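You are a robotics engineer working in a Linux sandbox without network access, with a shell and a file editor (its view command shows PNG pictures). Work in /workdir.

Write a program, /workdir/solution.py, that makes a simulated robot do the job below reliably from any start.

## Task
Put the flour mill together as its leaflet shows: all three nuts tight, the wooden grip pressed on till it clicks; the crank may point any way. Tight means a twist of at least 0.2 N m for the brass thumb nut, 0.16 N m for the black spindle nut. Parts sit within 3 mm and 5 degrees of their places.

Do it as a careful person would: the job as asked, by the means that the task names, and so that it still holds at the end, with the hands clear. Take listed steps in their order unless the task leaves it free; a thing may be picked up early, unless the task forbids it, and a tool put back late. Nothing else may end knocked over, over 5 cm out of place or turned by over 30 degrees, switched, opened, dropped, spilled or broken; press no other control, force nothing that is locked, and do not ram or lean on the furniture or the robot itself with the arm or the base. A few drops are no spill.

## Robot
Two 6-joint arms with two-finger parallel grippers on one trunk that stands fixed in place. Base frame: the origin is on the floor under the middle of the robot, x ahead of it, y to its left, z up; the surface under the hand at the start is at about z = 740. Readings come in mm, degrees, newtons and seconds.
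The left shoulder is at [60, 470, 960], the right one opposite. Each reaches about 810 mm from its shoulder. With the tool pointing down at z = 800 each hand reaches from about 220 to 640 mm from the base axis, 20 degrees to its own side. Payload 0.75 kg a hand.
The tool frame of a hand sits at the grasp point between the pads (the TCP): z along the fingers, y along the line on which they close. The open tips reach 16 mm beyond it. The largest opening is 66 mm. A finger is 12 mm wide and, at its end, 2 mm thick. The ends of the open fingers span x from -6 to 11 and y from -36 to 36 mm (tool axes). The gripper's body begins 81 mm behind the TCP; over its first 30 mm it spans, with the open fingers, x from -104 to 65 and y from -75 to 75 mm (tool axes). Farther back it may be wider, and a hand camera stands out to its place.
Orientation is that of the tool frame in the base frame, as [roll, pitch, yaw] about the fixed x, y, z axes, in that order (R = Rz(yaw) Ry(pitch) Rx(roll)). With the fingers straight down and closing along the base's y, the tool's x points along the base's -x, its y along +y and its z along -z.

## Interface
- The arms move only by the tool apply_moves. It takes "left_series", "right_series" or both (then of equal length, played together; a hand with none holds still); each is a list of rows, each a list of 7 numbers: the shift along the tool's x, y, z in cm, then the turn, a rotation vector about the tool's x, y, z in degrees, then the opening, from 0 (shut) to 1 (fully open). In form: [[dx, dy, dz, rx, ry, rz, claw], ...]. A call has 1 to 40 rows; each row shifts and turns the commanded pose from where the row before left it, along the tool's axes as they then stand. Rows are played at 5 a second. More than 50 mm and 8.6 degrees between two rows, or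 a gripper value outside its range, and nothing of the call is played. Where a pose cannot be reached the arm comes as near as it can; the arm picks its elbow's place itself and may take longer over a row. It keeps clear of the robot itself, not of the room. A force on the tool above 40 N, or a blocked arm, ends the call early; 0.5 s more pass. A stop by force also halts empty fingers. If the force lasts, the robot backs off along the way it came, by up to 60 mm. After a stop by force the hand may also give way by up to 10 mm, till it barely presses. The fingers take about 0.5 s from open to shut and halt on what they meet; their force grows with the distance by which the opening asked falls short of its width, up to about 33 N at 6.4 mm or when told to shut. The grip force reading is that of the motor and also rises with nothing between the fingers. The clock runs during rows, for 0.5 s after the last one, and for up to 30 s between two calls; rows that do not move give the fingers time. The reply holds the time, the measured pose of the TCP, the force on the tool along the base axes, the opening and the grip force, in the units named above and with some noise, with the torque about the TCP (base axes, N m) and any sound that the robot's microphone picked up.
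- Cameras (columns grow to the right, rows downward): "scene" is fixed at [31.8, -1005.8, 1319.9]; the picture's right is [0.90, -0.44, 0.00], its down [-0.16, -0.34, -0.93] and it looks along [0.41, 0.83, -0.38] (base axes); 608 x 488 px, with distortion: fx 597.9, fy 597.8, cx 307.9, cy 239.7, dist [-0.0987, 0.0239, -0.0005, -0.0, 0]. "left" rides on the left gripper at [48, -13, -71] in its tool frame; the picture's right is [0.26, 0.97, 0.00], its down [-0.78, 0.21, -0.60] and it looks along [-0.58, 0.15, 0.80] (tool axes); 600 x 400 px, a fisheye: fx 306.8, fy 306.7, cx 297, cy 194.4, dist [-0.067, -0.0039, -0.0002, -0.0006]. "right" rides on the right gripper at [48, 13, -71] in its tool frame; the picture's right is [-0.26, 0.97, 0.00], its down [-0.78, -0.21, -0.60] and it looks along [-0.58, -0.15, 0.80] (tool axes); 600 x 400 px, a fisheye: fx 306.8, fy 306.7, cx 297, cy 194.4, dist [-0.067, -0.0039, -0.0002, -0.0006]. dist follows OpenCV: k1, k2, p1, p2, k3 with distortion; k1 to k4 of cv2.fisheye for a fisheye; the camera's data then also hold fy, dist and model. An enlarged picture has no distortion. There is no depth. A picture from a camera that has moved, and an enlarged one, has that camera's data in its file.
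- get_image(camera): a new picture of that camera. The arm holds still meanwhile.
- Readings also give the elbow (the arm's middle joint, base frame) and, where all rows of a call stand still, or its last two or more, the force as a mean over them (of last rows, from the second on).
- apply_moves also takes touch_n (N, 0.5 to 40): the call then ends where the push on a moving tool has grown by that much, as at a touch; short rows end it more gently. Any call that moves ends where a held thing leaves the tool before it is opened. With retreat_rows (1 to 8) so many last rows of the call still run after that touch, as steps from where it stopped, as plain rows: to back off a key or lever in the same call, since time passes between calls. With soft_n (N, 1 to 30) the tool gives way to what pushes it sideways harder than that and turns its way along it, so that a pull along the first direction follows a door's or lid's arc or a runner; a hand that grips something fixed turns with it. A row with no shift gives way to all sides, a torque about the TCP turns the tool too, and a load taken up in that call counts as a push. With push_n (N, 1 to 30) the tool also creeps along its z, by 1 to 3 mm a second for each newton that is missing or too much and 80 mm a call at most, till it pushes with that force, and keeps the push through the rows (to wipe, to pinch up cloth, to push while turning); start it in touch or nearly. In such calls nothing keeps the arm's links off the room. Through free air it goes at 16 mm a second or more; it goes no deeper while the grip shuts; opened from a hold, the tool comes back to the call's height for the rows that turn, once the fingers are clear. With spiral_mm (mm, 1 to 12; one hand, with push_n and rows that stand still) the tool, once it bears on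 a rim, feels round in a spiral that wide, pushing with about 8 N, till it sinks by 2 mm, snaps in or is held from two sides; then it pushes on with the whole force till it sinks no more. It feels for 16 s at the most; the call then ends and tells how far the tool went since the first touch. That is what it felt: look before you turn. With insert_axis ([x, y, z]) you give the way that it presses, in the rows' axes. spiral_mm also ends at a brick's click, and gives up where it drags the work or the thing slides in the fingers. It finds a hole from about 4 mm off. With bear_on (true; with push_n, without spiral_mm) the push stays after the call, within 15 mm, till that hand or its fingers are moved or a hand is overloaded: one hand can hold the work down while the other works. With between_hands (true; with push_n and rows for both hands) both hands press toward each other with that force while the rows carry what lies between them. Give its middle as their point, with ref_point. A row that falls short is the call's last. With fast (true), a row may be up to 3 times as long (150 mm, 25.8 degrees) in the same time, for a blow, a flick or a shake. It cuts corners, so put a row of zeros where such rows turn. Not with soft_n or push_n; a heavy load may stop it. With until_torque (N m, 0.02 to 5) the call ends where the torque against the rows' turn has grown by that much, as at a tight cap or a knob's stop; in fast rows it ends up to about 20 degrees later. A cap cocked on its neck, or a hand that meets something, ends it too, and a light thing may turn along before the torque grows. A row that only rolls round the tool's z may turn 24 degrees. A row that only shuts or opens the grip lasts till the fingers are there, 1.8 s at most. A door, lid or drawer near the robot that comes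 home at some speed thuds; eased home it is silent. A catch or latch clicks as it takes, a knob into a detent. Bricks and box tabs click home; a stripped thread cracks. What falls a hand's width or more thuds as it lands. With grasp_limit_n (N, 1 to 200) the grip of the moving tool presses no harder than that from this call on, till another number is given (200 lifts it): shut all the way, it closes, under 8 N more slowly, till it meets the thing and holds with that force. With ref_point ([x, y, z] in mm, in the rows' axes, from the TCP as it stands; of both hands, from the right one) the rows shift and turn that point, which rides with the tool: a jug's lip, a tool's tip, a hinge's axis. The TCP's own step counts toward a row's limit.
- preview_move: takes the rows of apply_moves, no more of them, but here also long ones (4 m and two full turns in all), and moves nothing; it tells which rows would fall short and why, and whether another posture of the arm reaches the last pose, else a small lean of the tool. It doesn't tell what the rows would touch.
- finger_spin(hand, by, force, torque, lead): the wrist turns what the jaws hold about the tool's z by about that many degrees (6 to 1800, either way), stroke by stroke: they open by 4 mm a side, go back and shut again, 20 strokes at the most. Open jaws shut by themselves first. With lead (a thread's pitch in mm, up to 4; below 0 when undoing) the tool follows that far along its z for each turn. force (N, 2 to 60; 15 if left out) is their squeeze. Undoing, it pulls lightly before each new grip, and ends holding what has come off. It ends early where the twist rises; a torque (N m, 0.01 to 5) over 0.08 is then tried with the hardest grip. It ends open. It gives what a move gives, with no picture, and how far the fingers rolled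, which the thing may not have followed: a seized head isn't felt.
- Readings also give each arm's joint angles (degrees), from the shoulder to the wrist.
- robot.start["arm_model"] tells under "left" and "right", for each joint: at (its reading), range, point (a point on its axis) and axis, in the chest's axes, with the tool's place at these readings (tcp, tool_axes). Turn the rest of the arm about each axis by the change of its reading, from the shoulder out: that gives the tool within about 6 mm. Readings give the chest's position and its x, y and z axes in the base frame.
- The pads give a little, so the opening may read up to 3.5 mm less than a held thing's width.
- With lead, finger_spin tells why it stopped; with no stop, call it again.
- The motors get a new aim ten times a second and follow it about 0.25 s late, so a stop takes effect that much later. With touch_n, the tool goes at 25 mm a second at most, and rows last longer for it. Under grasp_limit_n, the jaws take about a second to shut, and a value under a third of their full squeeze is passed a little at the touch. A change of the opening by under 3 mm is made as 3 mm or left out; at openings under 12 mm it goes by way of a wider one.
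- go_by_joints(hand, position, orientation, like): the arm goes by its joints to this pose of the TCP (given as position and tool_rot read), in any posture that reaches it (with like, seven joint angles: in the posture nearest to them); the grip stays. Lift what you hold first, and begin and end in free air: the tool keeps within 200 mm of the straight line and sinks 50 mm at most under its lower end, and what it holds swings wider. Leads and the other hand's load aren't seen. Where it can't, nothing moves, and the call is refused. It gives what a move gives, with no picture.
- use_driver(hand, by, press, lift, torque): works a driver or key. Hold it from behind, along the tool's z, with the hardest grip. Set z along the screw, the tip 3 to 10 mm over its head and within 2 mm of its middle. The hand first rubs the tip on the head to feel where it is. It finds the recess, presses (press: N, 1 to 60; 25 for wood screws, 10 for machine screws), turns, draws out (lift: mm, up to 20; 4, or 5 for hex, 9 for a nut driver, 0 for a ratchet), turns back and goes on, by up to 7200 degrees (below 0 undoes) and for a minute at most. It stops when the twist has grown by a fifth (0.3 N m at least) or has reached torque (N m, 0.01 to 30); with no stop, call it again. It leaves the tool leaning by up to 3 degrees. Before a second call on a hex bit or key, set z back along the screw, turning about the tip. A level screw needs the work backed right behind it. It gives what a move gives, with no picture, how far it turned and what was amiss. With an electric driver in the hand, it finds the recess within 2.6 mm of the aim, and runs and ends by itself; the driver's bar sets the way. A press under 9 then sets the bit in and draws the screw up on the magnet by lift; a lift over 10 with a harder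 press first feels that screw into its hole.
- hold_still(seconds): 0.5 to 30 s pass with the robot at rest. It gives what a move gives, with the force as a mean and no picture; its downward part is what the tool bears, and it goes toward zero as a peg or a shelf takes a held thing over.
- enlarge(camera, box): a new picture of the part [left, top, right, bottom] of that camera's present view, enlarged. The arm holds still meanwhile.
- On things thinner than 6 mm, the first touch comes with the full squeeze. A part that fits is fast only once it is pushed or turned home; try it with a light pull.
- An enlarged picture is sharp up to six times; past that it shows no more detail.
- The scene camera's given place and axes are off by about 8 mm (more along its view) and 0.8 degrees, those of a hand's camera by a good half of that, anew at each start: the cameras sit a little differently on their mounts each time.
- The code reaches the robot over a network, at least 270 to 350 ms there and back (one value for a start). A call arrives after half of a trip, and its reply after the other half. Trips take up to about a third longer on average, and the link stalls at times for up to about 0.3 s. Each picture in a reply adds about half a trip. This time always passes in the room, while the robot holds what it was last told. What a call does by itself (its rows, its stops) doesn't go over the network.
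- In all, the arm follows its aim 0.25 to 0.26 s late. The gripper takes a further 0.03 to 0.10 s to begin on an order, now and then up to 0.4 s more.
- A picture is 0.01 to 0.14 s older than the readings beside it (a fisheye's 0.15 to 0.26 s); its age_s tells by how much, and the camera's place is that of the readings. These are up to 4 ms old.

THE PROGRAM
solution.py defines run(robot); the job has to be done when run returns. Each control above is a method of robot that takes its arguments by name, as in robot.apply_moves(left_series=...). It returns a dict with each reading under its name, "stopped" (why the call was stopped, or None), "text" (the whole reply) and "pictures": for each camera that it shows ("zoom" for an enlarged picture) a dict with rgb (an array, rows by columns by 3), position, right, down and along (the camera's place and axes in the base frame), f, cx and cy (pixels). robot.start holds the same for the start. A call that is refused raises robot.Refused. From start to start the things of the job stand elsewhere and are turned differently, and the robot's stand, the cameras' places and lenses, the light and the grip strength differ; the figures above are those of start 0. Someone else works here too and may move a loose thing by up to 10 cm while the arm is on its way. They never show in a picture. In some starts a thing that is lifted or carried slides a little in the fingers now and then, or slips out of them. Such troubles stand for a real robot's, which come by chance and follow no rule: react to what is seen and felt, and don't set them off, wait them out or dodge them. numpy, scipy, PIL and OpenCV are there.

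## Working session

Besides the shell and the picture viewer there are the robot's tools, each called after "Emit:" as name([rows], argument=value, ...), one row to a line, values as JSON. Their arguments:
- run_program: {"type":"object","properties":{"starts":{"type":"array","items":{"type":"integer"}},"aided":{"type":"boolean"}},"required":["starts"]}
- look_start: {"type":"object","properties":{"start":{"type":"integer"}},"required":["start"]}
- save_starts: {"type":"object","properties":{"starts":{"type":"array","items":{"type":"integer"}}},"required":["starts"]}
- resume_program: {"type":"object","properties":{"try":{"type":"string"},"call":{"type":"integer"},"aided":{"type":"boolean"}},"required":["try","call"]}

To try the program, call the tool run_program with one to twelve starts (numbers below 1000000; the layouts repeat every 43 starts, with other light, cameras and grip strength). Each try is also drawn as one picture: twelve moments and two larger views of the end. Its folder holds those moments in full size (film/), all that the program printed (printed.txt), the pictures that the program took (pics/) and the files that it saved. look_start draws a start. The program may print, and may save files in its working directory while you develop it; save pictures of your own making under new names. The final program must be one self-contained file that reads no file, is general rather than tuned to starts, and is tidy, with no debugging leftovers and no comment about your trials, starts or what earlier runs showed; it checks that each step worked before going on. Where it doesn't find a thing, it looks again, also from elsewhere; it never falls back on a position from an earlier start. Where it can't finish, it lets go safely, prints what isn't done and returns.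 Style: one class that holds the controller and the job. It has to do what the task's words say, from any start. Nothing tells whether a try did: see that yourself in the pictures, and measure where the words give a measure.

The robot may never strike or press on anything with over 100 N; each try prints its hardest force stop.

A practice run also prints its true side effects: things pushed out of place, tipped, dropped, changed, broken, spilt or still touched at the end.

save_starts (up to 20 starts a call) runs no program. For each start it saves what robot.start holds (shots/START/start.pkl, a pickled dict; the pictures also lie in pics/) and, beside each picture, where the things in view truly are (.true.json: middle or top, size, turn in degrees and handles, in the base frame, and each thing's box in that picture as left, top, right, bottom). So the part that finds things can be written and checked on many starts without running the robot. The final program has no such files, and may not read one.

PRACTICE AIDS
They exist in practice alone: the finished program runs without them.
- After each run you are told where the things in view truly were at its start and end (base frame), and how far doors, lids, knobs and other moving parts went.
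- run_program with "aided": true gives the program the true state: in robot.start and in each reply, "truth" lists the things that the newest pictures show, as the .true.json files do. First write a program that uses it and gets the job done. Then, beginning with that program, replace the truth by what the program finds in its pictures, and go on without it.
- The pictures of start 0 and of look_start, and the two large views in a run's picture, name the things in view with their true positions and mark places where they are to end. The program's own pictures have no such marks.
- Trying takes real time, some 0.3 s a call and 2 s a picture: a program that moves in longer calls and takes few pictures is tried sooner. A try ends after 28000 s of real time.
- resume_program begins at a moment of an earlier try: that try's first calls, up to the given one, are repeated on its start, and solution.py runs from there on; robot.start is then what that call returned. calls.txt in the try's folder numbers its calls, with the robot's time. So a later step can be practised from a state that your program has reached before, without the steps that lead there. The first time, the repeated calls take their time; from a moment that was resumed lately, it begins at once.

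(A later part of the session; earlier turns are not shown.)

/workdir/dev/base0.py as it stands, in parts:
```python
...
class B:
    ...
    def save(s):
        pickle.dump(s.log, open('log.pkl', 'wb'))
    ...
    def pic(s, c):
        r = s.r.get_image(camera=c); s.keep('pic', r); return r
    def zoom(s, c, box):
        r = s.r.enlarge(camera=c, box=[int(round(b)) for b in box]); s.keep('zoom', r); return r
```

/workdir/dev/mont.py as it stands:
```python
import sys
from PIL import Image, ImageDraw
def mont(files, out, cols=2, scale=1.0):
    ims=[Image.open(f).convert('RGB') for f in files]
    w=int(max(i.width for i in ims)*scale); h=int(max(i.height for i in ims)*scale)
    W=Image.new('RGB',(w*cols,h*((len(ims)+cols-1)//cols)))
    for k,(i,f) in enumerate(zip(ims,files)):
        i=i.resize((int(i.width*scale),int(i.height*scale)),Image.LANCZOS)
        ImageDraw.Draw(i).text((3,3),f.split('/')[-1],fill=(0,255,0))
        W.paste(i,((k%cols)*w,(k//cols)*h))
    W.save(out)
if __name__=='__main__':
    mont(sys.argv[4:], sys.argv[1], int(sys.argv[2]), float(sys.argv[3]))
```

View /tmp/a.png

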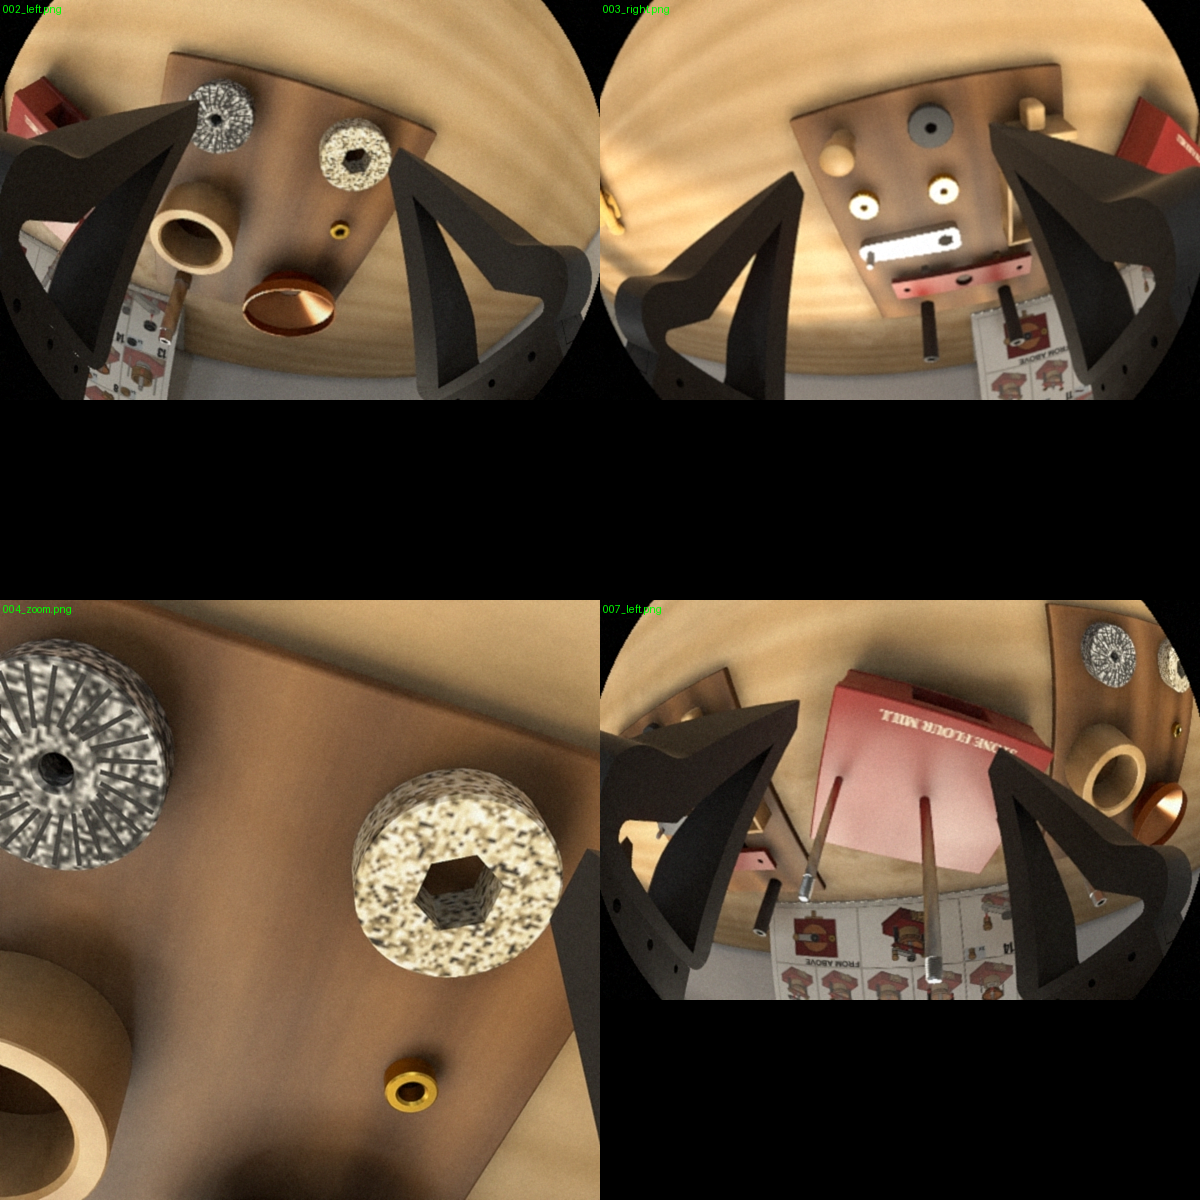

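```bash
cd /workdir; cat > dev/kin.py <<'EOF'
import numpy as np
from scipy.spatial.transform import Rotation as Rot
J=[0,1,3,4,5,6]
class Kin:
    def __init__(s, start, h):
        m=start['arm_model'][h]
        s.q0=np.radians(np.array(m['at'])[J]); s.pt=np.array(m['point'],float)[J]+np.array(start['chest position']); s.ax=np.array(m['axis'],float)[J]
        s.ax/=np.linalg.norm(s.ax,axis=1)[:,None]
        s.p0=np.array(m['tcp'],float)+np.array(start['chest position']); s.R0=Rot.from_matrix(np.array(m['tool_axes']).T).as_matrix()
    def fk(s,q,full=False):
        R=np.eye(3); t=np.zeros(3); P=[];A=[]
        for i in range(6):
            P.append(R@s.pt[i]+t); A.append(R@s.ax[i])
            Q=Rot.from_rotvec(s.ax[i]*(q[i]-s.q0[i])).as_matrix()
            t=t+R@(s.pt[i]-Q@s.pt[i]); R=R@Q
        p=R@s.p0+t; Rt=R@s.R0
        if full: return p,Rt,np.array(P),np.array(A)
        return p,Rt
    def jac(s,q):
        p,R,P,A=s.fk(q,True)
        return np.vstack([np.cross(A,p-P).T,A.T])
    def ik(s,p,R,q):
        q=np.array(q,float)
        for _ in range(30):
            pp,RR=s.fk(q); e=np.r_[p-pp,Rot.from_matrix(R@RR.T).as_rotvec()]
            d=np.linalg.solve(s.jac(q),e); n=np.abs(d).max()
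            q+=d*min(1,0.4/max(n,1e-9))
            if n<1e-8: break
        return q
def pose(d,h): return np.array(d[h+'_position'],float), Rot.from_euler('xyz',d[h+'_tool_rot'],degrees=True).as_matrix()
EOF
cat > /tmp/an.py <<'EOF'
import sys; sys.path.insert(0,'dev')
from kin import *
import pickle
np.set_printoptions(precision=2, suppress=True, linewidth=200)
L=pickle.load(open('runs/004_start0/log.pkl','rb'))
h='right'; K=Kin(L[0],h)
print(L[0]['pics'])
for d in L:
    if d['tag'] not in('go','start'): continue
    q=np.radians(np.array(d[h+'_joint angles'])[J]); p,R=pose(d,h)
    qi=K.ik(p,R,q); qc=K.ik(*d['cmd'][h],q)
    print(np.degrees(qi), np.degrees(qi-q), '|', np.degrees(qi-qc))
EOF
python3 /tmp/an.py
```

```text
{'scene': {'position': array([   31.8, -1005.8,  1319.9]), 'right': array([ 0.9 , -0.44,  0.  ]), 'down': array([-0.16, -0.34, -0.93]), 'along': array([ 0.41,  0.83, -0.38]), 'f': 597.9, 'cx': 307.9, 'cy': 239.7, 'fy': 597.8, 'dist': array([-0.1 ,  0.02, -0.  , -0.  ,  0.  ]), 'model': 'radial', 'age_s': 0.039}, 'right': {'position': array([ 217.3, -102.6, 1141.6]), 'right': array([ 0.25,  0.97, -0.01]), 'down': array([ 0.78, -0.2 ,  0.59]), 'along': array([ 0.57, -0.16, -0.8 ]), 'f': 306.8, 'cx': 297.0, 'cy': 194.4, 'fy': 306.7, 'dist': array([-0.07, -0.  , -0.  , -0.  ]), 'model': 'fisheye', 'age_s': 0.231}, 'left': {'position': array([ 293.8,   74.9, 1103.3]), 'right': array([-0.25,  0.97,  0.02]), 'down': array([0.78, 0.19, 0.59]), 'along': array([ 0.57,  0.16, -0.81]), 'f': 306.8, 'cx': 297.0, 'cy': 194.4, 'fy': 306.7, 'dist': array([-0.07, -0.  , -0.  , -0.  ]), 'model': 'fisheye', 'age_s': 0.225}}
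[59.94 10.48 74.49  0.03 95.86 59.59] [-0.06 -0.02  0.09 -0.07 -0.04 -0.11] | [0. 0. 0. 0. 0. 0.]
[ 33.08  14.91 100.97   0.25  63.91  33.02] [-0.02  0.01 -0.03  0.05  0.01 -0.08] | [ 0.21 -0.41 -0.21  0.22  0.37  0.21]
[26.63 31.89 78.39  0.74 69.76 26.32] [-0.07 -0.01 -0.01  0.04 -0.04 -0.08] | [ 0.09 -0.29  0.61  0.72 -0.32 -0.16]
[26.65 32.07 77.93  0.64 70.3  26.38] [-0.05 -0.03  0.03 -0.06  0.   -0.02] | [ 0.11 -0.11  0.15  0.62  0.23 -0.1 ]
[26.61 32.31 77.5   0.69 70.59 26.34] [-0.09  0.11 -0.1  -0.01  0.09 -0.06] | [ 0.13 -0.05  0.02  0.66  0.38 -0.1 ]
[26.61 32.44 77.41  0.69 70.55 26.34] [ 0.01  0.04  0.01 -0.01  0.05 -0.06] | [ 0.18 -0.08  0.23  0.66  0.21 -0.04]
[26.61 32.69 77.02  0.69 70.69 26.33] [ 0.01 -0.01  0.02 -0.01 -0.01 -0.07] | [ 0.22 -0.01  0.14  0.66  0.23  0.  ]
[26.53 32.77 76.86  0.69 70.77 26.36] [ 0.03  0.07 -0.04 -0.01 -0.03  0.06] | [ 0.2  -0.11  0.29  0.66  0.17  0.08]
[26.49 33.05 76.4   0.68 70.96 26.22] [-0.01  0.05 -0.   -0.02 -0.04 -0.08] | [ 0.21 -0.    0.13  0.66  0.23 -0.01]
[26.38 33.08 76.26  0.68 71.07 26.21] [-0.02 -0.02 -0.04 -0.02 -0.03  0.01] | [ 0.15 -0.15  0.3   0.66  0.21  0.03]
[26.37 33.11 76.19  0.68 71.11 26.2 ] [-0.03  0.01 -0.01 -0.02  0.01  0.  ] | [ 0.09  0.06 -0.08  0.66  0.38 -0.03]
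[26.37 33.11 76.19  0.68 71.09 26.2 ] [-0.03  0.01 -0.01 -0.02 -0.01 -0.  ] | [ 0.04  0.24 -0.38  0.66  0.5  -0.08]
[26.37 33.12 76.2   0.68 71.08 26.2 ] [-0.03  0.02  0.   -0.02 -0.02 -0.  ] | [-0.01  0.42 -0.67  0.66  0.61 -0.13]
[26.38 33.15 76.46  0.68 71.02 26.21] [-0.02  0.05 -0.04 -0.02  0.02  0.01] | [-0.05  0.62 -0.72  0.66  0.68 -0.17]
[26.44 33.17 77.03  0.59 70.69 26.29] [ 0.04  0.07 -0.07 -0.11 -0.01  0.09] | [-0.05  0.81 -0.45  0.57  0.48 -0.14]
[26.39 33.19 77.41  0.69 70.25 26.21] [-0.01  0.09 -0.09 -0.01 -0.05  0.01] | [-0.14  1.01 -0.37  0.66  0.17 -0.27]
[26.41 33.09 77.8   0.69 70.17 26.23] [ 0.01 -0.01  0.   -0.01 -0.03  0.03] | [-0.18  1.08 -0.28  0.66  0.22 -0.31]
[26.41 33.12 78.2   0.69 69.97 26.22] [ 0.01  0.02  0.   -0.01 -0.03  0.02] | [-0.23  1.28 -0.17  0.67  0.14 -0.37]
[26.46 33.03 78.55  0.64 69.85 26.19] [-0.04  0.03 -0.05 -0.06  0.05 -0.01] | [-0.23  1.36 -0.13  0.62  0.15 -0.45]
[26.49 33.   78.56  0.64 69.86 26.22] [-0.01  0.1  -0.04 -0.06  0.06 -0.08] | [-0.25  1.5  -0.41  0.62  0.29 -0.47]
[26.47 32.95 78.43  0.69 69.92 26.18] [-0.03  0.05 -0.07 -0.01  0.02 -0.12] | [-0.07  0.77  0.65  0.66 -0.16 -0.31]
[26.5  32.91 78.04  0.64 70.03 26.23] [ 0.    0.01 -0.06 -0.06  0.03 -0.07] | [-0.14  0.64  0.41  0.62 -0.11 -0.36]
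[26.5  32.93 77.94  0.64 70.11 26.23] [ 0.    0.03 -0.06 -0.06  0.01 -0.07] | [-0.25  0.58  0.47  0.62 -0.1  -0.46]
[26.55 32.89 77.65  0.74 70.17 26.25] [-0.05 -0.01 -0.05  0.04 -0.03 -0.15] | [-0.3   0.44  0.33  0.71 -0.1  -0.54]
[26.69 32.85 77.69  0.69 70.08 26.41] [-0.01 -0.05  0.09 -0.01 -0.12 -0.09] | [-0.26  0.32  0.51  0.67 -0.26 -0.49]
[26.79 32.89 77.48  0.69 70.25 26.51] [-0.01 -0.01 -0.02 -0.01  0.05 -0.09] | [-0.26  0.27  0.46  0.67 -0.15 -0.49]
[26.93 32.89 77.41  0.69 70.31 26.65] [ 0.03 -0.01 -0.09 -0.01  0.11 -0.05] | [-0.23  0.19  0.55  0.67 -0.16 -0.46]
[26.95 32.87 77.43  0.64 70.23 26.68] [ 0.05 -0.03  0.03 -0.06 -0.07 -0.02] | [-0.11  0.25  0.41  0.62 -0.18 -0.32]
[26.95 32.88 77.37  0.64 70.28 26.69] [ 0.05 -0.02 -0.03 -0.06 -0.02 -0.01] | [-0.    0.35  0.2   0.62 -0.06 -0.21]
[26.95 32.88 77.37  0.64 70.28 26.69] [ 0.05 -0.02 -0.03 -0.06 -0.02 -0.01] | [ 0.1   0.44  0.04  0.62  0.   -0.11]
[26.94 32.87 77.39  0.64 70.27 26.68] [ 0.04 -0.03 -0.01 -0.06 -0.03 -0.02] | [ 0.19  0.52 -0.09  0.62  0.06 -0.02]
[26.88 32.89 77.41  0.69 70.31 26.59] [-0.02 -0.01 -0.09 -0.01  0.01 -0.01] | [ 0.23  0.63 -0.22  0.67  0.17  0.01]
[26.69 32.87 77.47  0.69 70.28 26.41] [-0.01 -0.03 -0.03 -0.01 -0.02 -0.09] | [ 0.15  0.69 -0.31  0.67  0.2  -0.08]
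[26.67 32.84 77.65  0.69 70.13 26.39] [-0.03  0.04  0.05 -0.01 -0.07 -0.01] | [ 0.24  0.74 -0.28  0.67  0.12  0.01]
[26.45 32.88 77.74  0.69 70.22 26.27] [-0.05  0.08 -0.06 -0.01  0.12  0.07] | [ 0.12  0.87 -0.34  0.67  0.27 -0.01]
[26.44 32.88 77.75  0.69 70.22 26.26] [-0.06  0.08 -0.15 -0.01  0.12  0.06] | [ 0.22  0.95 -0.47  0.67  0.33  0.09]
[26.3  32.84 77.86  0.68 70.15 26.02] [ 0.    0.04 -0.04 -0.02  0.05 -0.08] | [ 0.18  1.   -0.52  0.66  0.33 -0.05]
[26.28 32.85 77.94  0.73 70.15 26.08] [-0.02  0.05 -0.16  0.03  0.15 -0.02] | [-0.26  0.67  0.16  0.71  0.07 -0.4 ]
[26.33 32.81 77.95  0.69 70.09 26.14] [ 0.03  0.01 -0.05 -0.01 -0.01  0.04] | [-0.21  0.7   0.25  0.66 -0.14 -0.34]
[26.31 32.75 78.08  0.73 70.11 26.01] [ 0.01 -0.05  0.08  0.03 -0.09 -0.09] | [-0.23  0.71  0.46  0.71 -0.27 -0.48]
[26.33 32.76 78.    0.68 70.31 26.05] [-0.07 -0.04  0.   -0.02 -0.09 -0.05] | [-0.21  0.78  0.47  0.66 -0.22 -0.43]
[26.32 32.8  77.83  0.68 70.45 26.04] [-0.08  0.1  -0.07 -0.02  0.05 -0.06] | [-0.22  0.89  0.38  0.66 -0.24 -0.44]
[26.3  32.75 77.85  0.73 70.56 26.01] [-0.1   0.05 -0.05  0.03 -0.04 -0.09] | [-0.24  0.91  0.49  0.71 -0.28 -0.48]
[26.34 32.7  77.52  0.73 70.94 26.05] [-0.06 -0.    0.02  0.03 -0.06 -0.05] | [-0.2   0.93  0.24  0.7  -0.05 -0.43]
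[26.35 32.69 77.49  0.73 70.98 26.06] [-0.05 -0.01 -0.01  0.03 -0.02 -0.04] | [-0.19  0.85  0.13  0.7   0.14 -0.42]
[26.37 32.67 77.51  0.68 70.89 26.09] [-0.03 -0.03  0.01 -0.02 -0.01 -0.01] | [-0.17  0.76  0.06  0.66  0.21 -0.39]
[26.36 32.68 77.46  0.73 70.79 26.06] [-0.04 -0.02 -0.04  0.03 -0.01 -0.04] | [-0.18  0.71 -0.07  0.71  0.26 -0.42]
[26.35 32.68 77.47  0.73 70.57 26.06] [-0.05  0.08 -0.03  0.03  0.07 -0.04] | [-0.19  0.63 -0.15  0.71  0.19 -0.43]
[26.37 32.64 77.53  0.68 70.45 26.1 ] [-0.03  0.04  0.03 -0.02 -0.05 -0.  ] | [-0.17  0.53 -0.17  0.66  0.22 -0.39]
[26.37 32.69 77.44  0.73 70.36 26.07] [-0.03  0.09 -0.06  0.03  0.06 -0.03] | [-0.17  0.51 -0.34  0.71  0.28 -0.41]
[26.39 32.71 77.45  0.69 70.24 26.11] [-0.01  0.11 -0.15 -0.01  0.14  0.01] | [-0.15  0.46 -0.42  0.66  0.32 -0.37]
[26.37 32.67 77.54  0.74 70.06 26.07] [-0.03  0.07 -0.06  0.04  0.06 -0.03] | [-0.17  0.35 -0.41  0.71  0.28 -0.41]
[26.39 32.66 77.62  0.69 69.9  26.11] [-0.01  0.06 -0.08 -0.01 -0.    0.01] | [-0.14  0.27 -0.4   0.67  0.27 -0.37]
[26.37 32.64 77.69  0.74 69.71 26.07] [-0.03  0.04 -0.01  0.04 -0.09 -0.03] | [-0.17  0.18 -0.41  0.72  0.24 -0.41]
[26.39 32.66 77.8   0.74 69.81 26.08] [-0.01  0.06 -0.    0.04 -0.09 -0.02] | [-0.15  0.48  0.02  0.71 -0.27 -0.4 ]
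```

```bash
cd /workdir
cat dev/base0.py > solution.py; cat >> solution.py <<'EOF'
import cv2
def proj(pic, P):
    R = np.array([pic['right'], pic['down'], pic['along']]); X = R @ (np.array(P)-pic['position'])
    K = np.array([[pic['f'],0,pic['cx']],[0,pic['fy'],pic['cy']],[0,0,1]])
    if pic['model']=='fisheye':
        return cv2.fisheye.projectPoints(X.reshape(1,1,3), np.zeros(3), np.zeros(3), K, np.array(pic['dist']))[0].ravel()
    return cv2.projectPoints(X.reshape(1,1,3), np.zeros(3), np.zeros(3), K, np.array(pic['dist']))[0].ravel()
def run(robot):
    b = B(robot)
    sc = robot.start['pictures']['scene']
    for t in robot.start['truth']:
        u = proj(sc, t['centre'])
        if t['name']=='red mill body':
            b.zoom('scene', [u[0]-75,u[1]-60,u[0]+75,u[1]+60])
            for dz in (-60, 60):
                u = proj(sc, np.array(t['centre'])+[0,0,dz]); b.zoom('scene', [u[0]-50,u[1]-40,u[0]+50,u[1]+40])
        elif (t['centre'][1]>0) == (sc['position'][1]>0):
            b.zoom('scene', [u[0]-50,u[1]-40,u[0]+50,u[1]+40])
    b.save()
EOF
```

```text
(no output)
```

Emit:
run_program(starts=[7,12], aided=true)

```text
start 7: the program ran to its end; ended at 4 s after 9 calls; force stops 0; side effects: none; picture: runs/005_start7/film.png
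truly, at the start (base frame, mm): red mill body middle [536.0, 41.0, 835.0], turned -105.0 degrees; flour drawer middle [500.0, -155.0, 767.0], turned -90.0 degrees; grey millstone middle [450.0, 210.0, 759.0], turned -90.0 degrees; brass bush middle [530.0, 340.0, 754.0], turned -90.0 degrees; drive shaft middle [665.0, 195.0, 798.0], turned -90.0 degrees; beige millstone middle [450.0, 320.0, 760.0], turned -90.0 degrees; wooden stone casing middle [560.0, 208.0, 771.0], turned -90.0 degrees; copper hopper middle [637.0, 322.0, 770.0], turned -90.0 degrees; black pillar middle [677.0, -180.0, 791.0], turned -90.0 degrees; black pillar middle [677.0, -280.0, 791.0], turned -90.0 degrees; red bridge bar middle [620.0, -230.0, 762.0], turned -90.0 degrees; mill crank middle [558.0, -278.0, 765.0], turned -90.0 degrees; brass thumb nut middle [500.0, -235.0, 757.0], turned -90.0 degrees; brass thumb nut middle [500.0, -305.0, 757.0], turned -90.0 degrees; black spindle nut middle [440.0, -235.0, 758.0], turned -90.0 degrees; wooden crank grip middle [440.0, -305.0, 770.0], turned -90.0 degrees
truly, at the end (base frame, mm): red mill body middle [536.0, 41.0, 835.0], turned -105.0 degrees; flour drawer middle [500.0, -155.0, 767.0], turned -90.0 degrees; grey millstone middle [450.0, 210.0, 759.0], turned -90.0 degrees; brass bush middle [530.0, 340.0, 754.0], turned -90.0 degrees; drive shaft middle [665.0, 195.0, 798.0], turned -90.0 degrees; beige millstone middle [450.0, 320.0, 760.0], turned -90.0 degrees; wooden stone casing middle [560.0, 208.0, 771.0], turned -90.0 degrees; copper hopper middle [637.0, 322.0, 770.0], turned -90.0 degrees; black pillar middle [677.0, -180.0, 791.0], turned -90.0 degrees; black pillar middle [677.0, -280.0, 791.0], turned -90.0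 degrees; red bridge bar middle [620.0, -230.0, 762.0], turned -90.0 degrees; mill crank middle [558.0, -278.0, 765.0], turned -90.0 degrees; brass thumb nut middle [500.0, -235.0, 757.0], turned -90.0 degrees; brass thumb nut middle [500.0, -305.0, 757.0], turned -90.0 degrees; black spindle nut middle [440.0, -235.0, 758.0], turned -90.0 degrees; wooden crank grip middle [440.0, -305.0, 770.0], turned -90.0 degrees

start 12: the program ran to its end; ended at 6 s after 12 calls; force stops 0; side effects: none; picture: runs/005_start12/film.png
truly, at the start (base frame, mm): red mill body middle [583.0, 24.0, 835.0], turned -80.0 degrees; flour drawer middle [500.0, -155.0, 767.0], turned -90.0 degrees; grey millstone middle [421.0, 215.0, 759.0], turned -93.0 degrees; brass bush middle [507.0, 341.0, 754.0], turned -93.0 degrees; drive shaft middle [635.0, 189.0, 798.0], turned -93.0 degrees; beige millstone middle [426.0, 324.0, 760.0], turned -93.0 degrees; wooden stone casing middle [531.0, 207.0, 771.0], turned -93.0 degrees; copper hopper middle [613.0, 318.0, 770.0], turned -93.0 degrees; black pillar middle [677.0, -180.0, 791.0], turned -90.0 degrees; black pillar middle [677.0, -280.0, 791.0], turned -90.0 degrees; red bridge bar middle [620.0, -230.0, 762.0], turned -90.0 degrees; mill crank middle [558.0, -278.0, 765.0], turned -90.0 degrees; brass thumb nut middle [500.0, -235.0, 757.0], turned -90.0 degrees; brass thumb nut middle [500.0, -305.0, 757.0], turned -90.0 degrees; black spindle nut middle [440.0, -235.0, 758.0], turned -90.0 degrees; wooden crank grip middle [440.0, -305.0, 770.0], turned -90.0 degrees
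truly, at the end (base frame, mm): red mill body middle [583.0, 24.0, 835.0], turned -80.0 degrees; flour drawer middle [500.0, -155.0, 767.0], turned -90.0 degrees; grey millstone middle [421.0, 215.0, 759.0], turned -93.0 degrees; brass bush middle [507.0, 341.0, 754.0], turned -93.0 degrees; drive shaft middle [635.0, 189.0, 798.0], turned -93.0 degrees; beige millstone middle [426.0, 324.0, 760.0], turned -93.0 degrees; wooden stone casing middle [531.0, 207.0, 771.0], turned -93.0 degrees; copper hopper middle [613.0, 318.0, 770.0], turned -93.0 degrees; black pillar middle [677.0, -180.0, 791.0], turned -90.0 degrees; black pillar middle [677.0, -280.0, 791.0], turned -90.0 degrees; red bridge bar middle [620.0, -230.0, 762.0], turned -90.0 degrees; mill crank middle [558.0, -278.0, 765.0], turned -90.0 degrees; brass thumb nut middle [500.0, -235.0, 757.0], turned -90.0 degrees; brass thumb nut middle [500.0, -305.0, 757.0], turned -90.0 degrees; black spindle nut middle [440.0, -235.0, 758.0], turned -90.0 degrees; wooden crank grip middle [440.0, -305.0, 770.0], turned -90.0 degrees
```

```bash
cd /workdir; python3 dev/mont.py /tmp/a.png 3 1 runs/005_start7/pics/00[1-9]*.png;  python3 dev/mont.py /tmp/b.png 3 1 runs/005_start12/pics/00[246789]*.png runs/005_start12/pics/01[012]*.png; cat runs/005_start7/pics/002_zoom.json
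```

```text
{"position": [22.2, 704.9, 1156.4], "right": [-0.7714, -0.6364, 0.0], "down": [-0.2097, 0.2542, -0.9441], "along": [0.6008, -0.7283, -0.3296], "f": 3521.5, "cx": 206.2, "cy": -80.7, "age_s": 0.068}
```

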